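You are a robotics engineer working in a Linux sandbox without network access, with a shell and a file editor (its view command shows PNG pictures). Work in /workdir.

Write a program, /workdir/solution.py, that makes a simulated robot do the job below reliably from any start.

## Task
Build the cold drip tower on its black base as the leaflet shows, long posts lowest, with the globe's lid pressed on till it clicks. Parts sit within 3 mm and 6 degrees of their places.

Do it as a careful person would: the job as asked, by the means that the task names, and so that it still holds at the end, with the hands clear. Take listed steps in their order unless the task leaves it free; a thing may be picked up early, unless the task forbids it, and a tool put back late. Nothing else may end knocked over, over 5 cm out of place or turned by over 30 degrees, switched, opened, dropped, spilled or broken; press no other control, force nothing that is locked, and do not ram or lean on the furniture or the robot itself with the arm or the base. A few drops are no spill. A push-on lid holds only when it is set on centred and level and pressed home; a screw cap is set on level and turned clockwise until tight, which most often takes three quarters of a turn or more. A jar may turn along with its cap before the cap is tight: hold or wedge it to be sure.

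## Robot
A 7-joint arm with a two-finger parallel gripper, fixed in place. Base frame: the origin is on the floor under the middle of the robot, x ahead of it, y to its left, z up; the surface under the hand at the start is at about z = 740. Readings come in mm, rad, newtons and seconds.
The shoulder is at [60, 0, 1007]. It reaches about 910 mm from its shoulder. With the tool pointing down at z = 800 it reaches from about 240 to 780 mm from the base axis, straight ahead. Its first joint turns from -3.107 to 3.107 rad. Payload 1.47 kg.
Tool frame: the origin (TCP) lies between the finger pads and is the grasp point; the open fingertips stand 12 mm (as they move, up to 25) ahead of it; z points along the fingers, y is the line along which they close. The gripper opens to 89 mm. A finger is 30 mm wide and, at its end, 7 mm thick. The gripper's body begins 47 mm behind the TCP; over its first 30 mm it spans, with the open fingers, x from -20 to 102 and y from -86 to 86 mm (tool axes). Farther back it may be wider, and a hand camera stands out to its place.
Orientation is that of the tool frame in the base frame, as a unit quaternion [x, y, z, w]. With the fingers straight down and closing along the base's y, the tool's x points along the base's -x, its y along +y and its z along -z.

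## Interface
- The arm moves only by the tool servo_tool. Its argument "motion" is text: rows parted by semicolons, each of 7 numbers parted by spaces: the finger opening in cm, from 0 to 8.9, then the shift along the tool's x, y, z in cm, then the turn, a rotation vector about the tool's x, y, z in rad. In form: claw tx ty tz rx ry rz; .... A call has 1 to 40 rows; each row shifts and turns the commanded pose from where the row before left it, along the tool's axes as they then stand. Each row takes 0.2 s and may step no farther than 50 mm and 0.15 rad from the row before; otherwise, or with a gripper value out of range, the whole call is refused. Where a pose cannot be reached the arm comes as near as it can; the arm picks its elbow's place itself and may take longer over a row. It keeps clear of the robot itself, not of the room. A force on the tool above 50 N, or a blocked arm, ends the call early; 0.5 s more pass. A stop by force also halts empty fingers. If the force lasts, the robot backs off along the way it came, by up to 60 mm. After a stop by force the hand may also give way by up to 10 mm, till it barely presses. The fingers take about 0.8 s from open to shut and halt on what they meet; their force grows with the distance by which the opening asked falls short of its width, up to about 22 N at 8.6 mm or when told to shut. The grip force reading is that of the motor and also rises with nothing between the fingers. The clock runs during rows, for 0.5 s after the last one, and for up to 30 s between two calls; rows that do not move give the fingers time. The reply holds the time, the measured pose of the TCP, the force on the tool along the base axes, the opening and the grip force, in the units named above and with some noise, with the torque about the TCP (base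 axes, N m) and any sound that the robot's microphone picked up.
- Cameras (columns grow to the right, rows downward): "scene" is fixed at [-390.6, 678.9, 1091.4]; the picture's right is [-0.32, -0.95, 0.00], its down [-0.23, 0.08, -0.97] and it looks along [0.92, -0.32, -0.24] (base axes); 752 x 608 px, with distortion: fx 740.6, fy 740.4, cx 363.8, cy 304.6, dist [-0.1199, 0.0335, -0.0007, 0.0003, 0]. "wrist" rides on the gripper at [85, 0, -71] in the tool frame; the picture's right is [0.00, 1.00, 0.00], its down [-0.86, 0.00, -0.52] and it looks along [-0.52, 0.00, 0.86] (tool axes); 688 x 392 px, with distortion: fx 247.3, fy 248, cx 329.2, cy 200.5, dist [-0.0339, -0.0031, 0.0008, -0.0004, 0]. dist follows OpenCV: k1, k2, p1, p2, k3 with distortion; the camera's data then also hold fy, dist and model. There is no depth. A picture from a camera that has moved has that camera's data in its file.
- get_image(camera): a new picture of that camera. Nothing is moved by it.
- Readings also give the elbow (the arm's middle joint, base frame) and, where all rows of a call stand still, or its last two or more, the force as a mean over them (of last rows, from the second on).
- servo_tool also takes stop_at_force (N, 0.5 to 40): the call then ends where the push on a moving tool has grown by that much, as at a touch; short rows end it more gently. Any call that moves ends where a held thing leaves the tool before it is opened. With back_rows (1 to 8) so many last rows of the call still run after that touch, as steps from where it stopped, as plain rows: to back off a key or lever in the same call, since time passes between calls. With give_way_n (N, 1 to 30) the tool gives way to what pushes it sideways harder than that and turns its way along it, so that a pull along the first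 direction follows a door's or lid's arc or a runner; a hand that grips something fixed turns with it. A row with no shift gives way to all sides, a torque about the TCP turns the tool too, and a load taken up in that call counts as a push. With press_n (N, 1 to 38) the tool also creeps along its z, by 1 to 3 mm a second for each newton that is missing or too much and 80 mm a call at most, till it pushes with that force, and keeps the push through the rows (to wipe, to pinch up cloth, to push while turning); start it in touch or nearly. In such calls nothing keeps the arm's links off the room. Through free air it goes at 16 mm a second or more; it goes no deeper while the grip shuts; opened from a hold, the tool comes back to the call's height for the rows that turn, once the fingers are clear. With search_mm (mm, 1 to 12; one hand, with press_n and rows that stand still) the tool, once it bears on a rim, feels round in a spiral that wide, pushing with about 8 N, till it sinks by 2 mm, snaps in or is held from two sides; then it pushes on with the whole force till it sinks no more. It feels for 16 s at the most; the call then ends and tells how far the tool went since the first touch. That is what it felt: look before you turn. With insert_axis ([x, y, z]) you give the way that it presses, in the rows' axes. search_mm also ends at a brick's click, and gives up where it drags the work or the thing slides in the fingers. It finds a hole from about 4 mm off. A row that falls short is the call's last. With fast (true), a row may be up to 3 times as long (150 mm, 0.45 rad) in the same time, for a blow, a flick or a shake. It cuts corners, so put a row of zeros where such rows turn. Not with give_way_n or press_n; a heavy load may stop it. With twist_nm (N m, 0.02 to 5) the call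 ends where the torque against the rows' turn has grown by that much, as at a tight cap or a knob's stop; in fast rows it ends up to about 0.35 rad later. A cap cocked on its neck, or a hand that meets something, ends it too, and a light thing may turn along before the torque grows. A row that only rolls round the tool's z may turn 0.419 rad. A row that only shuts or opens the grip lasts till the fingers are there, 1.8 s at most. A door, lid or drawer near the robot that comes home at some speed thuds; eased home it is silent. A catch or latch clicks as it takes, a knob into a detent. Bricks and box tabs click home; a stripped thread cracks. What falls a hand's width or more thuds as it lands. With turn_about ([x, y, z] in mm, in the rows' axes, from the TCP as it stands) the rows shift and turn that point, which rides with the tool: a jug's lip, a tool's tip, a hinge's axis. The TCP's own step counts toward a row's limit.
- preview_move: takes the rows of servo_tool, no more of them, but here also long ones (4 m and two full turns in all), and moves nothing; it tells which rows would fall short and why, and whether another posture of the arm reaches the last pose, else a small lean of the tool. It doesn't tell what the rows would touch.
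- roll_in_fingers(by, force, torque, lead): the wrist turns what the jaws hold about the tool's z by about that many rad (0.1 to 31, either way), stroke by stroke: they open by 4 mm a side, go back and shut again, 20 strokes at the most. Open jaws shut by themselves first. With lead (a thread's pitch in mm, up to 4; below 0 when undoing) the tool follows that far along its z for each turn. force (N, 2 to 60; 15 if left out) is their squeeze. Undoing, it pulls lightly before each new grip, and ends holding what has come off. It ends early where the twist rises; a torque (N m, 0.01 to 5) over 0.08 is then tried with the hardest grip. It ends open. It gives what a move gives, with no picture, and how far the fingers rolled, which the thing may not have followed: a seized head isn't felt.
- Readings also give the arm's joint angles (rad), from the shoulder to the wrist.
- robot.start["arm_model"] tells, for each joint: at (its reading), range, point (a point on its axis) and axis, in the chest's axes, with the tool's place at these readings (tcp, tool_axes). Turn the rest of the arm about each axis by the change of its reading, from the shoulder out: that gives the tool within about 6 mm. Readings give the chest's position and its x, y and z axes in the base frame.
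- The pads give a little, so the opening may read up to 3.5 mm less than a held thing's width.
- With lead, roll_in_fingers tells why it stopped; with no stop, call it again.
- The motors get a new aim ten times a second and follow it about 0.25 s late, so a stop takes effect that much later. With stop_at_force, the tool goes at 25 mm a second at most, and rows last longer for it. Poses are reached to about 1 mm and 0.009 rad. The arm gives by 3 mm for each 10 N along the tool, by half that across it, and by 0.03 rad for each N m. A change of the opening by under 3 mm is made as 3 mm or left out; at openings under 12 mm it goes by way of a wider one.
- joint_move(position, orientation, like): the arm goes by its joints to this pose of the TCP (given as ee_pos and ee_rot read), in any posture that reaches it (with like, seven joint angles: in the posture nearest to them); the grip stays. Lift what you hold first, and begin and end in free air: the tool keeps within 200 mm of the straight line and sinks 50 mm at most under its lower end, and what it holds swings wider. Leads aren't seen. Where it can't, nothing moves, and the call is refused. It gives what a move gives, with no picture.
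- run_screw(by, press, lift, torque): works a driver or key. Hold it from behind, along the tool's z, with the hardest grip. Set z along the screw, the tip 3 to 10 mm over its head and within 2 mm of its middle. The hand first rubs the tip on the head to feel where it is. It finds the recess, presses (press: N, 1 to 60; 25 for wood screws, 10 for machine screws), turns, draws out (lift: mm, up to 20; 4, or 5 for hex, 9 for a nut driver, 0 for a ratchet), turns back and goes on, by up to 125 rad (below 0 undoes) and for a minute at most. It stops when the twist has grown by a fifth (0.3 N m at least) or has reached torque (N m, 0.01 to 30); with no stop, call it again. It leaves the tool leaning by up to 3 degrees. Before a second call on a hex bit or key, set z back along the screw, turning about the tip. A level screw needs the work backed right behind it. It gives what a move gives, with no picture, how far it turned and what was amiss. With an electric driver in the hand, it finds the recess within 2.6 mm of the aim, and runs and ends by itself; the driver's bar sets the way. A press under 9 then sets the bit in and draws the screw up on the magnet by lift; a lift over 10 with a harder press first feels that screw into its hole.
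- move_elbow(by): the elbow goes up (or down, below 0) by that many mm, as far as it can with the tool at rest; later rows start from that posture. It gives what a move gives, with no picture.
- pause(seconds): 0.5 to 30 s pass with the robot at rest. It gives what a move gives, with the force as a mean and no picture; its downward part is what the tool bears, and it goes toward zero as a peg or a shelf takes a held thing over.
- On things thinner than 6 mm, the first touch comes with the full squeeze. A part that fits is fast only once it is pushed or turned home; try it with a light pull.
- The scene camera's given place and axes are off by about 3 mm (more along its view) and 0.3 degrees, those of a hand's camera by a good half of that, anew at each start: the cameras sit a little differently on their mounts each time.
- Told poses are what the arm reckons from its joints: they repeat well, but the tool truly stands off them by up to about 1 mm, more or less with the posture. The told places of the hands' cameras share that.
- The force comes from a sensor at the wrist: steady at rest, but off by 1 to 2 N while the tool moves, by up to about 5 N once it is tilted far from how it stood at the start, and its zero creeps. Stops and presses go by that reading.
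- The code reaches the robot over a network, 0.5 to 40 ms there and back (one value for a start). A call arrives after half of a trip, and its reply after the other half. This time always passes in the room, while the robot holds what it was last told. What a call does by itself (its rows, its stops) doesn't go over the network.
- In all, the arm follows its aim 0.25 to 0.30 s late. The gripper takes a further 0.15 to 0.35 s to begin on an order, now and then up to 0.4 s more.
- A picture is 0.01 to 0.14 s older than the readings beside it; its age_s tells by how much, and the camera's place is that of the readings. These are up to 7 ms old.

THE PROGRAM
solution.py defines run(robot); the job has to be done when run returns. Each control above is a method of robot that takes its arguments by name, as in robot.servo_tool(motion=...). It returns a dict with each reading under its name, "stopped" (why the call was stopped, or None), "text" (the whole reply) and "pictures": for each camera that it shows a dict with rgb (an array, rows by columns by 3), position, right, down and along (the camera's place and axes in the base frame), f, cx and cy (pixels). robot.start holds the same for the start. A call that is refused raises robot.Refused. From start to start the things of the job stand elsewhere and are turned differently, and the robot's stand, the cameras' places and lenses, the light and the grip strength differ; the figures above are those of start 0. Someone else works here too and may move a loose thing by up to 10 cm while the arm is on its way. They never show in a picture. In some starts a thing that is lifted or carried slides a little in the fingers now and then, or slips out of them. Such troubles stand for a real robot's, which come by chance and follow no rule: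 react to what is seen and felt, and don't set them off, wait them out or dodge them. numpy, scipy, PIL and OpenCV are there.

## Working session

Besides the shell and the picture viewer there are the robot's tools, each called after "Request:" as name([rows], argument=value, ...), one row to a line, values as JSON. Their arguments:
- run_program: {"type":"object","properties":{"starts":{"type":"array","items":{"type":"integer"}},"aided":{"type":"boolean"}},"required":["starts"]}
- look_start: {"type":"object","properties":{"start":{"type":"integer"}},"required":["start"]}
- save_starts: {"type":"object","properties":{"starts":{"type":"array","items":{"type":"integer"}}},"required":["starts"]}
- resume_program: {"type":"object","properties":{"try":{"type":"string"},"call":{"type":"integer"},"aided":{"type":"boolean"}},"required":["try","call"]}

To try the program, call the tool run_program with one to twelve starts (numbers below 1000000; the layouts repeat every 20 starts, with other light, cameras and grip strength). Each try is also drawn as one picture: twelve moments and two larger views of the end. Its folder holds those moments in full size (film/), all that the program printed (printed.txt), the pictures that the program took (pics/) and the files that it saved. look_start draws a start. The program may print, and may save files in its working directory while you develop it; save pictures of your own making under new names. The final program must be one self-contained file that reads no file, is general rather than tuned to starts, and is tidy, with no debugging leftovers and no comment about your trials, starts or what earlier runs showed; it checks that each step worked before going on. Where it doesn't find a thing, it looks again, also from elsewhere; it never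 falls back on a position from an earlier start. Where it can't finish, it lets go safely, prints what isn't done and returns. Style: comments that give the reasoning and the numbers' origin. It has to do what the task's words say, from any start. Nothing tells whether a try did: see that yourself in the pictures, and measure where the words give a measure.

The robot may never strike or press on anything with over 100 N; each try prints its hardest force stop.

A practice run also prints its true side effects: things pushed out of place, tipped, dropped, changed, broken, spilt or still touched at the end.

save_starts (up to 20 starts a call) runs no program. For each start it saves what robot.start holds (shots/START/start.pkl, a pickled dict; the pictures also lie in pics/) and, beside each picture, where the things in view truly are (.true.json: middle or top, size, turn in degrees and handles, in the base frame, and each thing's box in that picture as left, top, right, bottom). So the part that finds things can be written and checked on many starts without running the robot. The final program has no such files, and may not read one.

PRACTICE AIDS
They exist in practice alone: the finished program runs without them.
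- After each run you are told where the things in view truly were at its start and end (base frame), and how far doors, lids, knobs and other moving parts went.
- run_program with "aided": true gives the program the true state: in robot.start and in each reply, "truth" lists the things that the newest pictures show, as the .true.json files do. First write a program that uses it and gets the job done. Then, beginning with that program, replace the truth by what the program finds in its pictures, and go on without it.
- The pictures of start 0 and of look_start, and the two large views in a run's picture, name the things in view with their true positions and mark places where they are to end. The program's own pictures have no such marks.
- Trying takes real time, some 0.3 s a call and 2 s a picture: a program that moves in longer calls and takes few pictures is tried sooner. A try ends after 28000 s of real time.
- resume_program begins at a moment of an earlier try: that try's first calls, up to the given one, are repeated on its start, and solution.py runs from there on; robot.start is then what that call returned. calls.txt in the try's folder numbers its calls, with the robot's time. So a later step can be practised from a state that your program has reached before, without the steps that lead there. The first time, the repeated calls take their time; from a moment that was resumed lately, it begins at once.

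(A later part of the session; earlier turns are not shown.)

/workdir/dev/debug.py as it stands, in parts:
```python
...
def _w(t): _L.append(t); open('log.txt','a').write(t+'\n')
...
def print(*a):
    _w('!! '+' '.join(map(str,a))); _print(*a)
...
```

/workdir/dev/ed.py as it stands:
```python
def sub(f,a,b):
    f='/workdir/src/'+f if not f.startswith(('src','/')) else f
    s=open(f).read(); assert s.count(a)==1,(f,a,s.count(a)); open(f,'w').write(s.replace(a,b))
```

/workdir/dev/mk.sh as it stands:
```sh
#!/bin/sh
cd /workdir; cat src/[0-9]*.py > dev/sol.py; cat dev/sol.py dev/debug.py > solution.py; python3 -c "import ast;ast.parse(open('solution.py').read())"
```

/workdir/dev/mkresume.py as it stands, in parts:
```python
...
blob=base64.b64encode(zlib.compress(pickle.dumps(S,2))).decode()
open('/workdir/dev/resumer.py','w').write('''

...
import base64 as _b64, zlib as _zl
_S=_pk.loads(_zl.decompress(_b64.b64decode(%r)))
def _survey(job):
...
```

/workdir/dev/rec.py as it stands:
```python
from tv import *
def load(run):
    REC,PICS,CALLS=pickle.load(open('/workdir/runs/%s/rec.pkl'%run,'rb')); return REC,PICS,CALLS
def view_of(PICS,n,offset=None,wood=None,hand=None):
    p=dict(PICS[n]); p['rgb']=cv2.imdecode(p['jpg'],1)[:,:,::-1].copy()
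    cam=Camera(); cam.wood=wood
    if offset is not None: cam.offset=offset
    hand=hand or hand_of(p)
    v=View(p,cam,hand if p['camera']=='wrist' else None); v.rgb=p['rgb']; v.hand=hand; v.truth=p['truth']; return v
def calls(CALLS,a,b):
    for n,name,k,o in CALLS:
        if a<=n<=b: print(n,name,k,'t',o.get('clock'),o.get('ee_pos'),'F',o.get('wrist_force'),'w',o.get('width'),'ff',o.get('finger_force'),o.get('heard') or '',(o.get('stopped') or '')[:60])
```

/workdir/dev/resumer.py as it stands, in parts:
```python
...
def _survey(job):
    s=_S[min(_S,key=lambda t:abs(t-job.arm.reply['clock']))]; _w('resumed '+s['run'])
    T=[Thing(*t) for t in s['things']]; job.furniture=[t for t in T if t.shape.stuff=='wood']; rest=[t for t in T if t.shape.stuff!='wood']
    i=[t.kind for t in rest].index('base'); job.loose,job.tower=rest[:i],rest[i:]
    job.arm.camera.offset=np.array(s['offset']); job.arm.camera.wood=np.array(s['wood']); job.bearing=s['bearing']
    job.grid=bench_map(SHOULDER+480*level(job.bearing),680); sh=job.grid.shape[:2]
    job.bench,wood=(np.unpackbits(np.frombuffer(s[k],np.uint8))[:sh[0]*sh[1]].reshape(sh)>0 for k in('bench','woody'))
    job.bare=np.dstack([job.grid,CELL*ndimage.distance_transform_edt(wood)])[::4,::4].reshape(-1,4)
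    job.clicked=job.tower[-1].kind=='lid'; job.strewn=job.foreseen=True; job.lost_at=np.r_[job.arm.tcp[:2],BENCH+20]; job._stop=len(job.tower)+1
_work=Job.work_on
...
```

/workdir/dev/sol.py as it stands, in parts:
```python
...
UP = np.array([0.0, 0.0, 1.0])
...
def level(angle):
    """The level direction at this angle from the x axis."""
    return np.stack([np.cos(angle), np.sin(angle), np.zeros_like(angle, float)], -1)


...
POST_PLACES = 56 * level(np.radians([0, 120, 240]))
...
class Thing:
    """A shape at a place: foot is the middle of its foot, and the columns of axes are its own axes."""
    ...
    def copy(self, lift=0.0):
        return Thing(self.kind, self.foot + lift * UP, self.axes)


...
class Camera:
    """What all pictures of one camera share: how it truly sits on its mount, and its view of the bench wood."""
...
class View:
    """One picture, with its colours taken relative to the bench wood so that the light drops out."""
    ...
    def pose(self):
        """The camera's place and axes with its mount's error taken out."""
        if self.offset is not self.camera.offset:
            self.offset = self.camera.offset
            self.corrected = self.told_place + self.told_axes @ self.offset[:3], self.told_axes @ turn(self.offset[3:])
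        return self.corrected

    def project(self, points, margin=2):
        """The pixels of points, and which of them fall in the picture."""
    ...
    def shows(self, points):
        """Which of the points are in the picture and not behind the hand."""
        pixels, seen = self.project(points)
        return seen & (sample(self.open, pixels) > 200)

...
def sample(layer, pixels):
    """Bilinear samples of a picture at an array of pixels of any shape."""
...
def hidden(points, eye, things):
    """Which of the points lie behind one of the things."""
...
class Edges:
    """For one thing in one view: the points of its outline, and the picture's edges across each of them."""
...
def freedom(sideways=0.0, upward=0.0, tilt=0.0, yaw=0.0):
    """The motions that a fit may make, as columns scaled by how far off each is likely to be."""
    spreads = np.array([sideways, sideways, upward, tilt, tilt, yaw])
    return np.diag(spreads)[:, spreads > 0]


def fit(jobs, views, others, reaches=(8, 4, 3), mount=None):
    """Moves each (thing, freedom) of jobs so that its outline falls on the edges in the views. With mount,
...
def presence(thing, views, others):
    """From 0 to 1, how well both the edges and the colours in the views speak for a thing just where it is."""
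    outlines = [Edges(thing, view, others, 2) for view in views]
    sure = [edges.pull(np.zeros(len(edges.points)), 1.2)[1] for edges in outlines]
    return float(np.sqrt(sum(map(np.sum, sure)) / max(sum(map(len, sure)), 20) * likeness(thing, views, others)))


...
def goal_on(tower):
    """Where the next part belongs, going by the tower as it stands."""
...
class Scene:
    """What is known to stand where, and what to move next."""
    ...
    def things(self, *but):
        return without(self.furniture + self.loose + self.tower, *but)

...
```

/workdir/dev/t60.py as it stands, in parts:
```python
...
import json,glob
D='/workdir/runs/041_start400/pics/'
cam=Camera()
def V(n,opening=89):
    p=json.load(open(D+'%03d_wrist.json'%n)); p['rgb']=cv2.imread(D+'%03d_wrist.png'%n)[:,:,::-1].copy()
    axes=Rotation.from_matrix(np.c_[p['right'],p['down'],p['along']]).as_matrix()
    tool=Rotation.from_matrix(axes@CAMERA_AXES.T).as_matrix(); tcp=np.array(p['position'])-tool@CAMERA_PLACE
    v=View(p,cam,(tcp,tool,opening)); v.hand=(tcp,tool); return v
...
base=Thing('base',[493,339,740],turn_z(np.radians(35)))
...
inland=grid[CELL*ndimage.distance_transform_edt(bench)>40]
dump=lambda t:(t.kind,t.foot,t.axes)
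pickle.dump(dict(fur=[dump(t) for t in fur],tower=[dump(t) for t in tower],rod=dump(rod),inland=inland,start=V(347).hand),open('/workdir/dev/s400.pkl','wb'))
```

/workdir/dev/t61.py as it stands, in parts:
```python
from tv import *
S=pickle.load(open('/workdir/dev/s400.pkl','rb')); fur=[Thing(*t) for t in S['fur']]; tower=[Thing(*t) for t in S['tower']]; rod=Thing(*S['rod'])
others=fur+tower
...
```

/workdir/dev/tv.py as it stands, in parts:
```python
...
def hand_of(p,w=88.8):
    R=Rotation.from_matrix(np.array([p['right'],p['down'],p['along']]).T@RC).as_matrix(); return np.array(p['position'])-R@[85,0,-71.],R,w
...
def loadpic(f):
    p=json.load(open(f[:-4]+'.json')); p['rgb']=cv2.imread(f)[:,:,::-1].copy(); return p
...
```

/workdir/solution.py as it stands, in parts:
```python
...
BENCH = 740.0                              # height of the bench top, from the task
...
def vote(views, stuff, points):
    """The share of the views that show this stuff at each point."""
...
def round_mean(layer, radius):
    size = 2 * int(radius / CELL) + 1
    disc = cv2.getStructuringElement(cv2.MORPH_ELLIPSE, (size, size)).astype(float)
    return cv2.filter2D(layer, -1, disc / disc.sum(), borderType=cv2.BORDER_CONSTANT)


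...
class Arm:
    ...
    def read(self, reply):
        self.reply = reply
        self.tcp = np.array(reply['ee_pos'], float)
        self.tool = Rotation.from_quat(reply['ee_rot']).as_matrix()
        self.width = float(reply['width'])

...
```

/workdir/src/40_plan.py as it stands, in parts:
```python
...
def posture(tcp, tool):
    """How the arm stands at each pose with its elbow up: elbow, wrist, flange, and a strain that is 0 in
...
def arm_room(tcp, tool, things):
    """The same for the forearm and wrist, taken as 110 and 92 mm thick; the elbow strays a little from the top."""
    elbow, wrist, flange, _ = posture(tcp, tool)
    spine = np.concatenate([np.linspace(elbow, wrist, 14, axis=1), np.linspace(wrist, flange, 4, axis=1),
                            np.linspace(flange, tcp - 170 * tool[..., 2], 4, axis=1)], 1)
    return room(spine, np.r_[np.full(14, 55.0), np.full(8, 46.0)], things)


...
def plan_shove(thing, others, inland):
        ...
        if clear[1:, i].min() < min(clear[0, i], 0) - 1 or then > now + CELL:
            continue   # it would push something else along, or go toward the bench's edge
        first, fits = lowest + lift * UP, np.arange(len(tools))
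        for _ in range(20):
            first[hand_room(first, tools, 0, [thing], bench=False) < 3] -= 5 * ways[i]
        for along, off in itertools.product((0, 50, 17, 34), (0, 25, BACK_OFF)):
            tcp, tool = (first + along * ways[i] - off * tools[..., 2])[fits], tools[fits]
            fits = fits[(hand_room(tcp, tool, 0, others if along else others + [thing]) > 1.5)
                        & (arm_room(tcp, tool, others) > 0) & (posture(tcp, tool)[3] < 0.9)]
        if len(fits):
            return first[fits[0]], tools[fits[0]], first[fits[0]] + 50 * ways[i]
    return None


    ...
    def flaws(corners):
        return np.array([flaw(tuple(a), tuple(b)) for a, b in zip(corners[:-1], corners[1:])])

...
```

```bash
cd /workdir/dev && cat > t65.py <<'E'
from rec import *
import json,glob,os
def judge(tower,views,fur,tag):
    job=Scene(); job.tower=tower; job.furniture=fur
    out=[]
    for t in tower:
        others=job.things(t); trial=t.copy()
        fit([(trial,freedom(1,0,0.01,0.01))],views,others,(3,3))
        n=sum(len(Edges(trial,v,others,2).points) for v in views)
        out.append('%s %.2f(%d)'%(t.kind.replace(' post','')[:5],presence(trial,views,others),n))
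    print(tag,' '.join(out),flush=True)
D='/workdir/runs/041_start400/pics/'
cam=Camera()
def V(n,opening=89):
    p=loadpic(D+'%03d_wrist.png'%n); return View(p,cam,hand_of(p))
first=[V(n) for n in (4,6,9)]; cam.wood=np.median([V(n).wood for n in (11,14,16,19,21,24,26,29)],0)
S=pickle.load(open('s400.pkl','rb')); fur=[Thing(*t) for t in S['fur']]; tower=[Thing(*t) for t in S['tower']]
vs=[V(n) for n in (32,34,37)]; b=tower[0].copy(); fit([(b,freedom(3,0,0,.05))],vs+[V(n) for n in (14,21,24)],[b],(5,3,3),mount=freedom(1.2,2.5,.003,.003))
tower=[b]
while len(tower)<15: tower.append(goal_on(tower))
judge(tower,[V(n) for n in (343,345,347)],fur,'intact')
judge(tower,[V(n) for n in (419,421,423)],fur,'broken')
judge(tower,[V(n) for n in (357,359,361)],fur,'broken')
for run in sorted(glob.glob('/workdir/runs/0[34]*/rec.pkl')):
    run=run.split('/')[-2]; R,P,C=load(run); ks=sorted(P)
    for r in R:
        if r['tag']=='tower' and r['held'] is None:
            T=[Thing(*t) for t in r['things']]; i=[t.kind for t in T].index('base')
            if len(T)-i>=13:
                j=ks.index(r['pic']); judge(T[i:],[view_of(P,k,r['offset'],r['wood']) for k in ks[j-2:j+1]],[t for t in T if t.shape.stuff=='wood'],run+' %d'%r['pic'])
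E
timeout 550 python3 t65.py
```

```text
intact base 0.72(126) caraf 0.00(0) long 0.00(0) long 0.42(21) long 0.34(31) plate 0.64(230) cylin 0.00(0) disc 0.00(0) sprea 0.00(31) short 0.00(7) short 0.49(34) short 0.40(43) plate 0.61(564) globe 0.54(245) lid 0.69(295)
broken base 0.67(106) caraf 0.00(0) long 0.00(0) long 0.45(23) long 0.02(12) plate 0.60(154) cylin 0.00(0) disc 0.00(0) sprea 0.02(22) short 0.00(8) short 0.24(34) short 0.07(25) plate 0.63(549) globe 0.47(235) lid 0.59(306)
broken base 0.54(166) caraf 0.68(28) long 0.47(74) long 0.64(51) long 0.18(12) plate 0.63(306) cylin 0.47(26) disc 0.09(53) sprea 0.17(53) short 0.51(87) short 0.34(54) short 0.04(22) plate 0.37(593) globe 0.48(178) lid 0.36(228)
031_start261 16 base 0.75(101) caraf 0.00(0) long 0.17(10) long 0.29(14) long 0.00(9) plate 0.65(149) cylin 0.00(0) disc 0.00(0) sprea 0.00(16) short 0.08(21) short 0.25(18) short 0.48(25) plate 0.66(496) globe 0.57(215) lid 0.73(275)
039_start284 14 base 0.73(113) caraf 0.00(0) long 0.00(0) long 0.39(39) long 0.00(0) plate 0.67(168) cylin 0.00(0) disc 0.00(0) sprea 0.01(26) short 0.00(13) short 0.55(51) short 0.00(10) plate 0.61(662) globe 0.59(368)
040_start1025 390 base 0.70(96) caraf 0.00(0) long 0.44(24) long 0.00(9) long 0.00(5) plate 0.68(206) cylin 0.00(0) disc 0.00(0) sprea 0.00(23) short 0.05(15) short 0.55(32) short 0.13(21) plate 0.62(543) globe 0.53(239) lid 0.76(289)
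040_start1027 366 base 0.72(111) caraf 0.00(0) long 0.47(18) long 0.03(8) long 0.48(25) plate 0.65(171) cylin 0.00(0) disc 0.00(0) sprea 0.00(24) short 0.52(41) short 0.55(26) short 0.16(18) plate 0.64(561) globe 0.55(252) lid 0.64(258) rod 0.54(156)
040_start1078 323 base 0.71(98) caraf 0.00(0) long 0.31(13) long 0.36(28) long 0.27(14) plate 0.67(181) cylin 0.00(0) disc 0.00(0) sprea 0.00(24) short 0.39(27) short 0.42(26) short 0.38(32) plate 0.65(547) globe 0.58(235) lid 0.66(263) rod 0.48(154)
040_start311 364 base 0.69(99) caraf 0.00(0) long 0.38(18) long 0.00(0) long 0.00(9) plate 0.66(152) cylin 0.00(0) disc 0.00(0) sprea 0.00(15) short 0.56(28) short 0.00(9) short 0.19(18) plate 0.64(516) globe 0.51(233) lid 0.72(275)
040_start311 387 base 0.76(99) caraf 0.00(0) long 0.39(18) long 0.14(13) long 0.00(0) plate 0.64(150) cylin 0.00(0) disc 0.00(0) sprea 0.00(19) short 0.58(29) short 0.30(21) short 0.00(9) plate 0.64(497) globe 0.54(220) lid 0.72(259)
```

```bash
cd /workdir/dev && cat > t66.py <<'E'
from rec import *
import json,glob,os
def judge(tower,views,tag):
    plate=tower[12].copy(); fit([(plate,freedom(2,0,0,.01))],views,tower[:12]+tower[13:],(5,3)); out=[]
    for place in POST_PLACES:
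        tips=plate.place(place+12*UP+np.r_[[[0,0,0]],1.5*level(np.arange(6)*1.047)])
        clear=[v for v in views if v.shows(tips).all() and not hidden(tips[:1]+UP,v.pose()[0],tower[13:]).any()]
        out.append([round(float(sample(v.stuffs['brass'],v.project(tips)[0]).max()/255),2) for v in clear])
    print(tag,out,flush=True)
D='/workdir/runs/041_start400/pics/'
cam=Camera()
def V(n,opening=89):
    p=loadpic(D+'%03d_wrist.png'%n); return View(p,cam,hand_of(p))
first=[V(n) for n in (4,6,9)]; cam.wood=np.median([V(n).wood for n in (11,14,16,19,21,24,26,29)],0)
S=pickle.load(open('s400.pkl','rb')); tower=[Thing(*t) for t in S['tower']]
vs=[V(n) for n in (32,34,37)]; b=tower[0].copy(); fit([(b,freedom(3,0,0,.05))],vs+[V(n) for n in (14,21,24)],[b],(5,3,3),mount=freedom(1.2,2.5,.003,.003))
tower=[b]
while len(tower)<15: tower.append(goal_on(tower))
judge(tower,[V(n) for n in (343,345,347)],'intact')
judge(tower,[V(n) for n in (419,421,423)],'broken')
judge(tower,[V(n) for n in (357,359,361)],'broken')
for run in sorted(glob.glob('/workdir/runs/0[234]*/rec.pkl')):
    run=run.split('/')[-2]; R,P,C=load(run); ks=sorted(P)
    for r in R:
        T=[Thing(*t) for t in r['things']]; kinds=[t.kind for t in T]
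        if 'base' not in kinds: continue
        i=kinds.index('base')
        if len(T)-i>=13 and r['tag']=='tower' and r['held'] is None:
            j=ks.index(r['pic']); judge(T[i:],[view_of(P,k,r['offset'],r['wood']) for k in ks[j-2:j+1]],run+' %d'%r['pic'])
        elif len(T)-i==16 and r['tag']=='checked' and run[:3]=='040': judge(T[i:],[view_of(P,r['pic'],r['offset'],r['wood'])],run+' single')
E
timeout 550 python3 t66.py
```

```text
intact [[1.0, 1.0], [1.0, 0.86], [0.99, 0.7]]
broken [[1.0, 0.0], [0.33, 0.0], [1.0, 1.0]]
broken [[1.0, 0.0, 0.88], [0.0], [0.99]]
020_start226 942 [[1.0, 0.86, 1.0], [1.0, 1.0, 0.0], [1.0, 0.97, 1.0]]
020_start226 983 [[1.0, 0.0], [0.98, 1.0, 1.0], [1.0, 1.0]]
020_start232 292 [[1.0, 0.66, 0.98], [1.0, 0.86, 0.0], [1.0, 0.01, 1.0]]
020_start232 348 [[1.0, 0.89], [0.84, 0.0, 0.56], [1.0, 1.0, 1.0]]
020_start232 395 [[0.99, 0.65], [0.95, 0.54, 0.0], [0.96, 0.0, 0.87]]
020_start234 323 [[0.8, 1.0], [1.0, 0.0, 0.0], [1.0, 0.95, 0.95]]
021_start241 434 [[1.0, 1.0, 0.98], [1.0, 1.0, 1.0], [0.0, 1.0, 1.0]]
021_start242 484 [[1.0, 1.0], [1.0, 0.54, 1.0], [0.0, 1.0]]
021_start242 531 [[1.0, 0.0], [1.0, 1.0, 1.0], [0.52, 1.0]]
021_start245 398 [[1.0, 1.0, 1.0], [1.0, 0.89], [0.0, 0.6]]
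021_start246 486 [[0.0, 0.0, 0.0], [0.0, 0.0, 0.0], [0.0, 0.0, 0.0]]
021_start249 398 [[1.0, 1.0, 0.01], [1.0, 1.0, 0.97], [1.0, 1.0, 1.0]]
021_start249 458 [[1.0], [1.0, 0.03, 1.0], [0.0, 0.99]]
021_start250 323 [[0.98, 0.06, 1.0], [1.0, 1.0, 1.0], [1.0, 0.0, 1.0]]
023_start260 331 [[1.0, 0.94], [0.65, 0.96, 0.0], [1.0, 0.96, 0.0]]
023_start261 320 [[0.71, 0.83], [1.0, 0.0], [1.0, 0.41, 0.4]]
023_start263 409 [[1.0, 0.96], [1.0, 0.0], [1.0, 0.77]]
023_start274 478 [[0.19, 1.0], [1.0, 1.0, 0.0], [1.0, 0.56, 0.62]]
023_start275 341 [[1.0, 1.0, 0.01], [1.0, 0.75, 0.48], [1.0, 1.0, 1.0]]
023_start275 423 [[1.0, 0.0, 0.49], [0.98, 0.59, 0.0], [0.0, 0.69]]
023_start277 660 [[0.0, 0.0, 0.0], [0.0, 0.0, 0.0], [0.0, 0.0, 0.0]]
023_start279 273 [[1.0, 1.0, 1.0], [1.0, 0.76, 0.02], [1.0, 0.01, 1.0]]
023_start279 347 [[1.0, 0.78, 0.89], [1.0, 0.0, 0.0], [0.0, 0.72]]
024_start281 309 [[0.48, 0.77], [1.0, 0.0], [1.0, 0.58, 0.18]]
024_start281 332 [[0.96, 0.43], [1.0, 0.96], [0.98, 0.94, 0.0]]
024_start283 402 [[0.0, 0.91], [1.0, 1.0, 0.0], [1.0, 1.0]]
024_start284 373 [[1.0, 1.0], [1.0, 0.2, 1.0], [0.0, 1.0]]
024_start284 429 [[1.0, 0.0], [1.0, 1.0, 0.94], [0.98, 1.0, 0.16]]
024_start284 462 [[1.0, 0.0], [0.94, 0.66], [1.0, 0.67, 0.8]]
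024_start284 479 [[1.0, 1.0, 0.9], [1.0, 0.0], [0.0, 0.0]]
024_start284 513 [[1.0, 1.0, 1.0], [0.99, 0.0], [0.86, 0.0, 0.65]]
024_start284 531 [[1.0, 1.0, 0.0], [1.0, 0.98], [1.0, 0.79]]
024_start284 548 [[1.0, 1.0, 0.0], [1.0, 0.91], [1.0, 0.74]]
024_start284 566 [[1.0, 0.0], [1.0, 0.98], [0.76, 0.76]]
024_start284 600 [[1.0, 0.0], [1.0, 0.89], [0.79, 0.87]]
024_start284 618 [[1.0, 1.0, 0.0], [1.0, 1.0], [1.0, 0.73]]
024_start284 656 [[1.0, 1.0, 0.0], [1.0, 0.98, 0.85], [0.82, 1.0, 0.02]]
024_start287 353 [[1.0, 1.0], [1.0, 0.94, 0.0], [1.0, 0.91]]
024_start291 322 [[0.89, 1.0], [1.0, 0.98, 1.0], [1.0, 0.05, 0.0]]
024_start298 397 [[1.0, 0.55], [1.0, 1.0], [1.0, 0.0]]
031_start261 16 [[0.54, 0.96], [1.0, 0.0], [1.0, 0.46, 0.45]]
039_start284 14 [[1.0, 1.0], [1.0, 0.11, 1.0], [0.0, 1.0]]
040_start1025 390 [[1.0, 0.07, 0.2], [1.0, 0.89], [0.6, 0.82]]
040_start1025 single [[1.0], [0.84], [0.88]]
040_start1026 single [[1.0], [0.0], [0.73]]
040_start1027 single [[0.0], [0.98], [0.0]]
040_start1027 366 [[1.0], [1.0, 0.0, 0.67], [0.88, 1.0]]
040_start1027 single [[], [0.69], [1.0]]
040_start1032 single [[0.01], [], [0.0]]
040_start1046 single [[0.99], [0.0], [0.75]]
040_start1055 single [[1.0], [], [0.0]]
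040_start1062 single [[0.0], [0.48], [0.79]]
040_start1066 single [[0.98], [0.0], [0.66]]
040_start1078 single [[0.56], [0.79], [0.0]]
040_start1078 323 [[1.0, 0.98], [1.0, 1.0], [1.0, 0.15]]
040_start1078 single [[0.98], [], [0.15]]
040_start1095 single [[0.82], [], [0.29]]
040_start302 single [[0.0], [0.04], [0.97]]
040_start311 364 [[0.01, 0.59], [1.0, 0.66, 0.65], [1.0, 0.53, 0.0]]
040_start311 387 [[0.0, 0.0], [1.0, 0.0, 0.67], [1.0, 0.31, 0.13]]
040_start311 single [[0.0], [0.0], []]
```

```bash
cd /workdir && python3 - <<'E'
import sys; sys.path.insert(0,'dev')
from ed import sub
sub('src/40_plan.py',"& (arm_room(tcp, tool, others) > 0) & (posture(tcp, tool)[3] < 0.9)]","& (arm_room(tcp, tool, others) > 10) & (posture(tcp, tool)[3] < 0.9)]")
E
cat dev/dropper.py; sh dev/mk.sh; cd dev; cat > t67.py <<'E'
exec(open('t60.py').read().split("dump=lambda")[0])
import base64,zlib,re
vs=[V(n) for n in (32,34,37)]; b=base.copy(); fit([(b,freedom(3,0,0,.05))],vs+views,[b],(5,3,3),mount=freedom(1.2,2.5,.003,.003))
tower=[b]
while len(tower)<15: tower.append(goal_on(tower))
wood=bench&(round_mean(vote(views,'wood',grid),8)>0.6)
S={542.5:dict(run='400',things=[(t.kind,t.foot.tolist(),t.axes.tolist()) for t in fur+tower],offset=cam.offset.tolist(),wood=np.asarray(cam.wood).tolist(),bearing=float(bearing),bench=np.packbits(bench).tobytes(),woody=np.packbits(wood).tobytes())}
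blob=base64.b64encode(zlib.compress(pickle.dumps(S,2))).decode()
s=open('resumer.py').read(); s=re.sub(r"b64decode\('.*?'\)",lambda m:"b64decode(%r)"%blob,s).replace("np.r_[job.arm.tcp[:2],BENCH+20]","np.array([630.,280,760])").replace("job.arm.camera.wood=np.array(s['wood']);","job.arm.camera.wood=np.array(s['wood']); job.arm.camera.tint=-np.diff(s['wood']);")
s+='''
_bend=bend
def bend(arch,flaws):
    out=_bend(arch,flaws); _w('    BENT %s -> %s'%(flaws(arch),flaws(out))); return out
'''
open('/workdir/solution.py','a').write(s)
E
python3 t67.py; tail -22 ../solution.py | cut -c1-200
```

```text
# ======== practice harness: lets go of parts mid-carry to exercise the recovery
_P={'carafe':.08,'long post':.1,'short post':.18,'plate':.15,'cylinder':.08,'disc':.1,'spreader':.08,'globe':.08,'lid':.08,'rod':.35}
_rng=np.random.default_rng(); _done=set()
_travel=Job.travel
def _tr(job,tcp,tool,*a,**k):
    key=(len(job.tower),)
    if job.held and key not in _done:
        _done.add(key)
        if _rng.random()<_P[job.held.kind]:
            spy=job.arm.robot; real=spy.servo_tool
            def servo(motion,**o):
                rows=[r.split() for r in motion.split(';')]
                n=int(_rng.integers(0,max(len(rows)-5,1))); rows=rows[:n+5]
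                for r in rows[n:]: r[0]='%.3f'%min(job.arm.width/10+0.8,8.9)
                del spy.servo_tool
                out=dict(real(motion='; '.join(' '.join(r) for r in rows),**o)); out['stopped']='the held thing left the tool (harness)'
                _w('DROP %s at row %d tcp %s'%(job.held.kind,n,out['ee_pos'])); return out
            spy.servo_tool=servo
    return _travel(job,tcp,tool,*a,**k)
Job.travel=_tr
[('leaflet', array([745.95, 343.9 , 740.  ]), np.float64(-43.000000000000036)), ('rack', array([581.95, 223.9 , 740.  ]), np.float64(45.00000000000001)), ('rod stand', array([711.,  67., 740.]), np.float64(0.0))]
[611.9  461.6  739.35] [611.39 373.29 750.33] 0.5768836083582789

# ======== takes up the job after a recorded drop
import base64 as _b64, zlib as _zl
_S=_pk.loads(_zl.decompress(_b64.b64decode('eJztnX+QJGdZx2fSyU1IIBNChNVcMmdIzKohXBD0kON6A5EBgyZEJeuPSdjbnbtdsuymby/JHVxuOjm5ExI40KK0SjRNJRallsWkUiUdr5nB6ZLyD9EyaJVYQKWCUcuiKIqSsrSo0rd/d7/v87zP8/Y0KHIz
def _survey(job):
    s=_S[min(_S,key=lambda t:abs(t-job.arm.reply['clock']))]; _w('resumed '+s['run'])
    T=[Thing(*t) for t in s['things']]; job.furniture=[t for t in T if t.shape.stuff=='wood']; rest=[t for t in T if t.shape.stuff!='wood']
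    i=[t.kind for t in rest].index('base'); job.loose,job.tower=rest[:i],rest[i:]
    job.arm.camera.offset=np.array(s['offset']); job.arm.camera.wood=np.array(s['wood']); job.arm.camera.tint=-np.diff(s['wood']); job.bearing=s['bearing']
    job.grid=bench_map(SHOULDER+480*level(job.bearing),680); sh=job.grid.shape[:2]
    job.bench,wood=(np.unpackbits(np.frombuffer(s[k],np.uint8))[:sh[0]*sh[1]].reshape(sh)>0 for k in('bench','woody'))
    job.bare=np.dstack([job.grid,CELL*ndimage.distance_transform_edt(wood)])[::4,::4].reshape(-1,4)
    job.clicked=job.tower[-1].kind=='lid'; job.strewn=job.foreseen=True; job.lost_at=np.array([630.,280,760]); job._stop=len(job.tower)+1
_work=Job.work_on
def _work_on(job):
    if len(job.tower)>=job._stop and not job.held and job.lost_at is None: job.setbacks=99; raise Trouble('enough')
    return _work(job)
Job.survey=_survey; Job.work_on=_work_on

_bend=bend
def bend(arch,flaws):
    out=_bend(arch,flaws); _w('    BENT %s -> %s'%(flaws(arch),flaws(out))); return out
```

Request:
resume_program(try="041_start400", call=307, aided=true)

```text
start 400: the program ran to its end; ended at 702 s after 59 calls; force stops 0; side effects: none; picture: runs/042_start400/film.png
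truly, at the start (base frame, mm): tower base middle [493.0, 339.0, 754.0], turned 66.0 degrees; small carafe middle [784.0, 105.0, 777.0], turned -47.0 degrees; long post middle [114.0, 545.0, 809.0], turned -45.0 degrees; long post middle [156.0, 588.0, 809.0], turned -45.0 degrees; long post middle [199.0, 630.0, 809.0], turned -45.0 degrees; tower plate middle [223.0, 389.0, 746.0], turned 11.0 degrees; short post middle [156.0, 503.0, 791.0], turned -45.0 degrees; short post middle [199.0, 545.0, 791.0], turned -45.0 degrees; short post middle [241.0, 588.0, 791.0], turned -45.0 degrees; tower plate middle [381.0, 544.0, 746.0], turned -108.0 degrees; grounds cylinder middle [314.0, 227.0, 777.0], turned -146.0 degrees; filter disc middle [678.0, 7.0, 757.0], turned 58.0 degrees; drip spreader middle [716.0, 277.0, 748.0], turned -22.0 degrees; water globe middle [672.0, 167.0, 788.0], turned -107.0 degrees; drip valve rod middle [711.0, 67.0, 794.0], turned -45.0 degrees; globe lid middle [572.0, 18.0, 749.0], turned 157.0 degrees
truly, at the end (base frame, mm): tower base middle [493.0, 339.0, 754.0], turned 66.0 degrees; small carafe middle [493.0, 339.0, 793.0], turned 9.0 degrees; long post middle [538.0, 371.0, 815.0], turned -89.0 degrees; long post middle [443.0, 362.0, 815.0], turned -80.0 degrees; long post middle [499.0, 284.0, 815.0], turned -109.0 degrees; tower plate middle [494.0, 338.0, 940.0], turned -54.0 degrees; short post middle [538.0, 371.0, 905.0], turned -89.0 degrees; short post middle [443.0, 361.0, 905.0], turned -129.0 degrees; short post middle [499.0, 283.0, 905.0], turned -39.0 degrees; tower plate middle [494.0, 338.0, 858.0], turned -174.0 degrees; grounds cylinder middle [494.0, 338.0, 873.0], turned -151.0 degrees; filter disc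 middle [494.0, 339.0, 884.0], turned 82.0 degrees; drip spreader middle [495.0, 339.0, 912.0], turned -7.0 degrees; water globe middle [494.0, 339.0, 973.0], turned -92.0 degrees; drip valve rod middle [495.0, 339.0, 1000.0], turned -147.0 degrees; globe lid middle [494.0, 339.0, 1023.0], turned -167.0 degrees
The tower is built.
```

```bash
cd /workdir; cat runs/042_start400/log.txt | cut -c1-220; cd dev; python3 - <<'E'
from rec import *
R,P,C=load('042_start400'); calls(C,12,28)
E
```

```text
resumed 400
  9 found rod score 0.59 at [613.8 412.3 746.7] ERR[-1.2  0.3  0.7] tilt 86/85
  15 tower plate support 0.44 moved [0.5 0.2 0. ] ERR[-1.1  0.5  0. ] tilt 0/0 yaw -0.5 TRIAL ERR[-0.6  0.6  0. ] tilt 0/0 yaw -0.3
  15 checked lid seated 0.67 astray 0.73 ERR[-0.6 -0.4  1. ] tilt 0/0 TRIAL ERR[-0.2 -0.1 -0.6] tilt 1/0
15 plan rod cost 5.47 polar [680.9   0.6 772.7   0.4  -0.1  -2.3] opening 14.00 aside [414.7  56.4 742.9] cam [ 1.8 -1.   0.7] t 576.90 cpu 5.81
    BENT [ 0.   0.   0.   0.  31.3] -> [0. 0. 0. 0. 0. 0. 3.]
  20 seen rod there 0.71 ERR[-1.3  0.2  0.3] tilt 86/85
  23 gripped rod  F[-0.4 -0.2 -0.5] w5.9
  25 hold rod slide -2.00 swing 0.00 there 0.67 ERR[ 0.   0.4 -0.1] tilt 86/86 TRIAL ERR[ 0.   0.4 -0.1] tilt 86/86
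    BENT [11.2  0.   2.8  0.   0. ] -> [0.  0.  0.  2.8 0.  0.  0. ]
  29 hold rod slide -2.00 swing 0.00 there 0.75 ERR[ 0.1 -0.5 -0.5] tilt 86/86 TRIAL ERR[ 0.1 -0.5 -0.5] tilt 86/86
  31 touch rod left [ 0.9 -0.3  0.5] F[-0.4  0.3  0. ] w5.9
  42 found rod score 0.64 at [461.9  62.6 745.2] ERR[-1.1  0.6 -0.8] tilt 84/86
42 plan rod cost 4.65 polar [462.8   0.2 773.2   0.    0.5  -0. ] opening 38.00 aside None cam [ 1.4 -1.   0.7] t 664.30 cpu 8.21
  45 seen rod there 0.69 ERR[-1.2  0.6 -0.8] tilt 84/86
  49 gripped rod  F[-0.3  0.4 -0.2] w17.5
  51 hold rod slide 0.00 swing 0.00 there 0.56 ERR[-1.5  1.  -0.9] tilt 84/85 TRIAL ERR[-1.5  1.  -0.9] tilt 84/85
  53 hold rod slide 0.00 swing 0.00 there 0.54 ERR[-0.8  0.6 -1.7] tilt 0/2 TRIAL ERR[-0.8  0.6 -1.7] tilt 0/2
  53 tower plate support 0.44 moved [-0.  -0.1  0. ] ERR[-0.6  0.6  0. ] tilt 0/0 yaw -0.3 TRIAL ERR[-0.6  0.5  0. ] tilt 0/0 yaw -0.3
  55 touch rod left [-0.   0.  -2.6] F[-0.9  0.4  0. ] w17.5
  58 checked rod seated 0.63 astray 0.41 ERR[-1.7 -1.   2. ] tilt 0/0 TRIAL ERR[26.7 21.8 24.2] tilt 65/0
!! The tower is built.
real time 239 cpu 9
12 servo_tool {'motion': 23} t 573.1 [450.1, 236.6, 1126.3] F [-0.9, 0.3, -1.1] w 88.9 ff 0.1  
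13 get_image {'camera': 'wrist'} t None None F None w None ff None  
14 servo_tool {'motion': 16} t 576.9 [378.0, 288.0, 1108.7] F [-1.1, 0.6, -1.0] w 88.9 ff 0.1  
15 get_image {'camera': 'wrist'} t None None F None w None ff None  
16 servo_tool {'motion': 2} t 582.9 [378.0, 288.0, 1108.7] F [-0.9, 0.4, -0.9] w 14.0 ff 0.0  
17 servo_tool {'motion': 40} t 592.0 [467.0, 317.8, 1108.6] F [-0.6, 0.2, -1.0] w 14.0 ff 0.0  
18 servo_tool {'motion': 40} t 600.5 [568.1, 335.9, 1108.3] F [-0.8, 0.1, -0.9] w 14.0 ff 0.0  
19 servo_tool {'motion': 32} t 607.5 [625.4, 369.8, 822.9] F [-0.7, -0.1, -0.4] w 14.0 ff 0.1  
20 get_image {'camera': 'wrist'} t None None F None w None ff None  
21 servo_tool {'motion': 1} t 608.4 [623.6, 374.4, 812.0] F [-0.7, 0.2, -0.8] w 14.0 ff 0.1  
22 servo_tool {'motion': 7, 'stop_at_force': 6} t 610.9 [617.8, 391.1, 773.0] F [-0.5, 0.0, -0.4] w 14.0 ff 0.2  
23 servo_tool {'motion': 2} t 612.4 [617.8, 391.1, 773.0] F [-0.4, -0.2, -0.5] w 5.9 ff 27.1  
24 servo_tool {'motion': 11} t 615.1 [616.9, 391.3, 864.7] F [-0.7, 0.2, -1.2] w 5.9 ff 26.9  
25 get_image {'camera': 'wrist'} t None None F None w None ff None  
26 servo_tool {'motion': 40} t 624.5 [587.2, 240.6, 942.9] F [-0.5, 0.0, -1.0] w 5.9 ff 26.2  
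27 servo_tool {'motion': 40} t 633.1 [500.3, 85.6, 942.5] F [-0.6, 0.2, -0.4] w 5.9 ff 26.6  
28 servo_tool {'motion': 16} t 636.8 [483.9, 66.9, 872.6] F [-0.6, 0.0, -0.6] w 5.9 ff 26.5  
```

```bash
cd /workdir && sh dev/mk.sh && sed "s/^_P=.*/_P={'carafe':.0,'long post':.06,'short post':.15,'plate':.15,'cylinder':.15,'disc':.15,'spreader':.15,'globe':.45,'lid':.45,'rod':.5}/" dev/dropper.py >> solution.py && cat >> solution.py <<'E'
_bend=bend
def bend(arch,flaws):
    out=_bend(arch,flaws); _w('    BENT %s -> %s'%(flaws(arch),flaws(out))); return out
E
python3 -c "import ast;ast.parse(open('/workdir/solution.py').read())"
```

```text
(no output)
```

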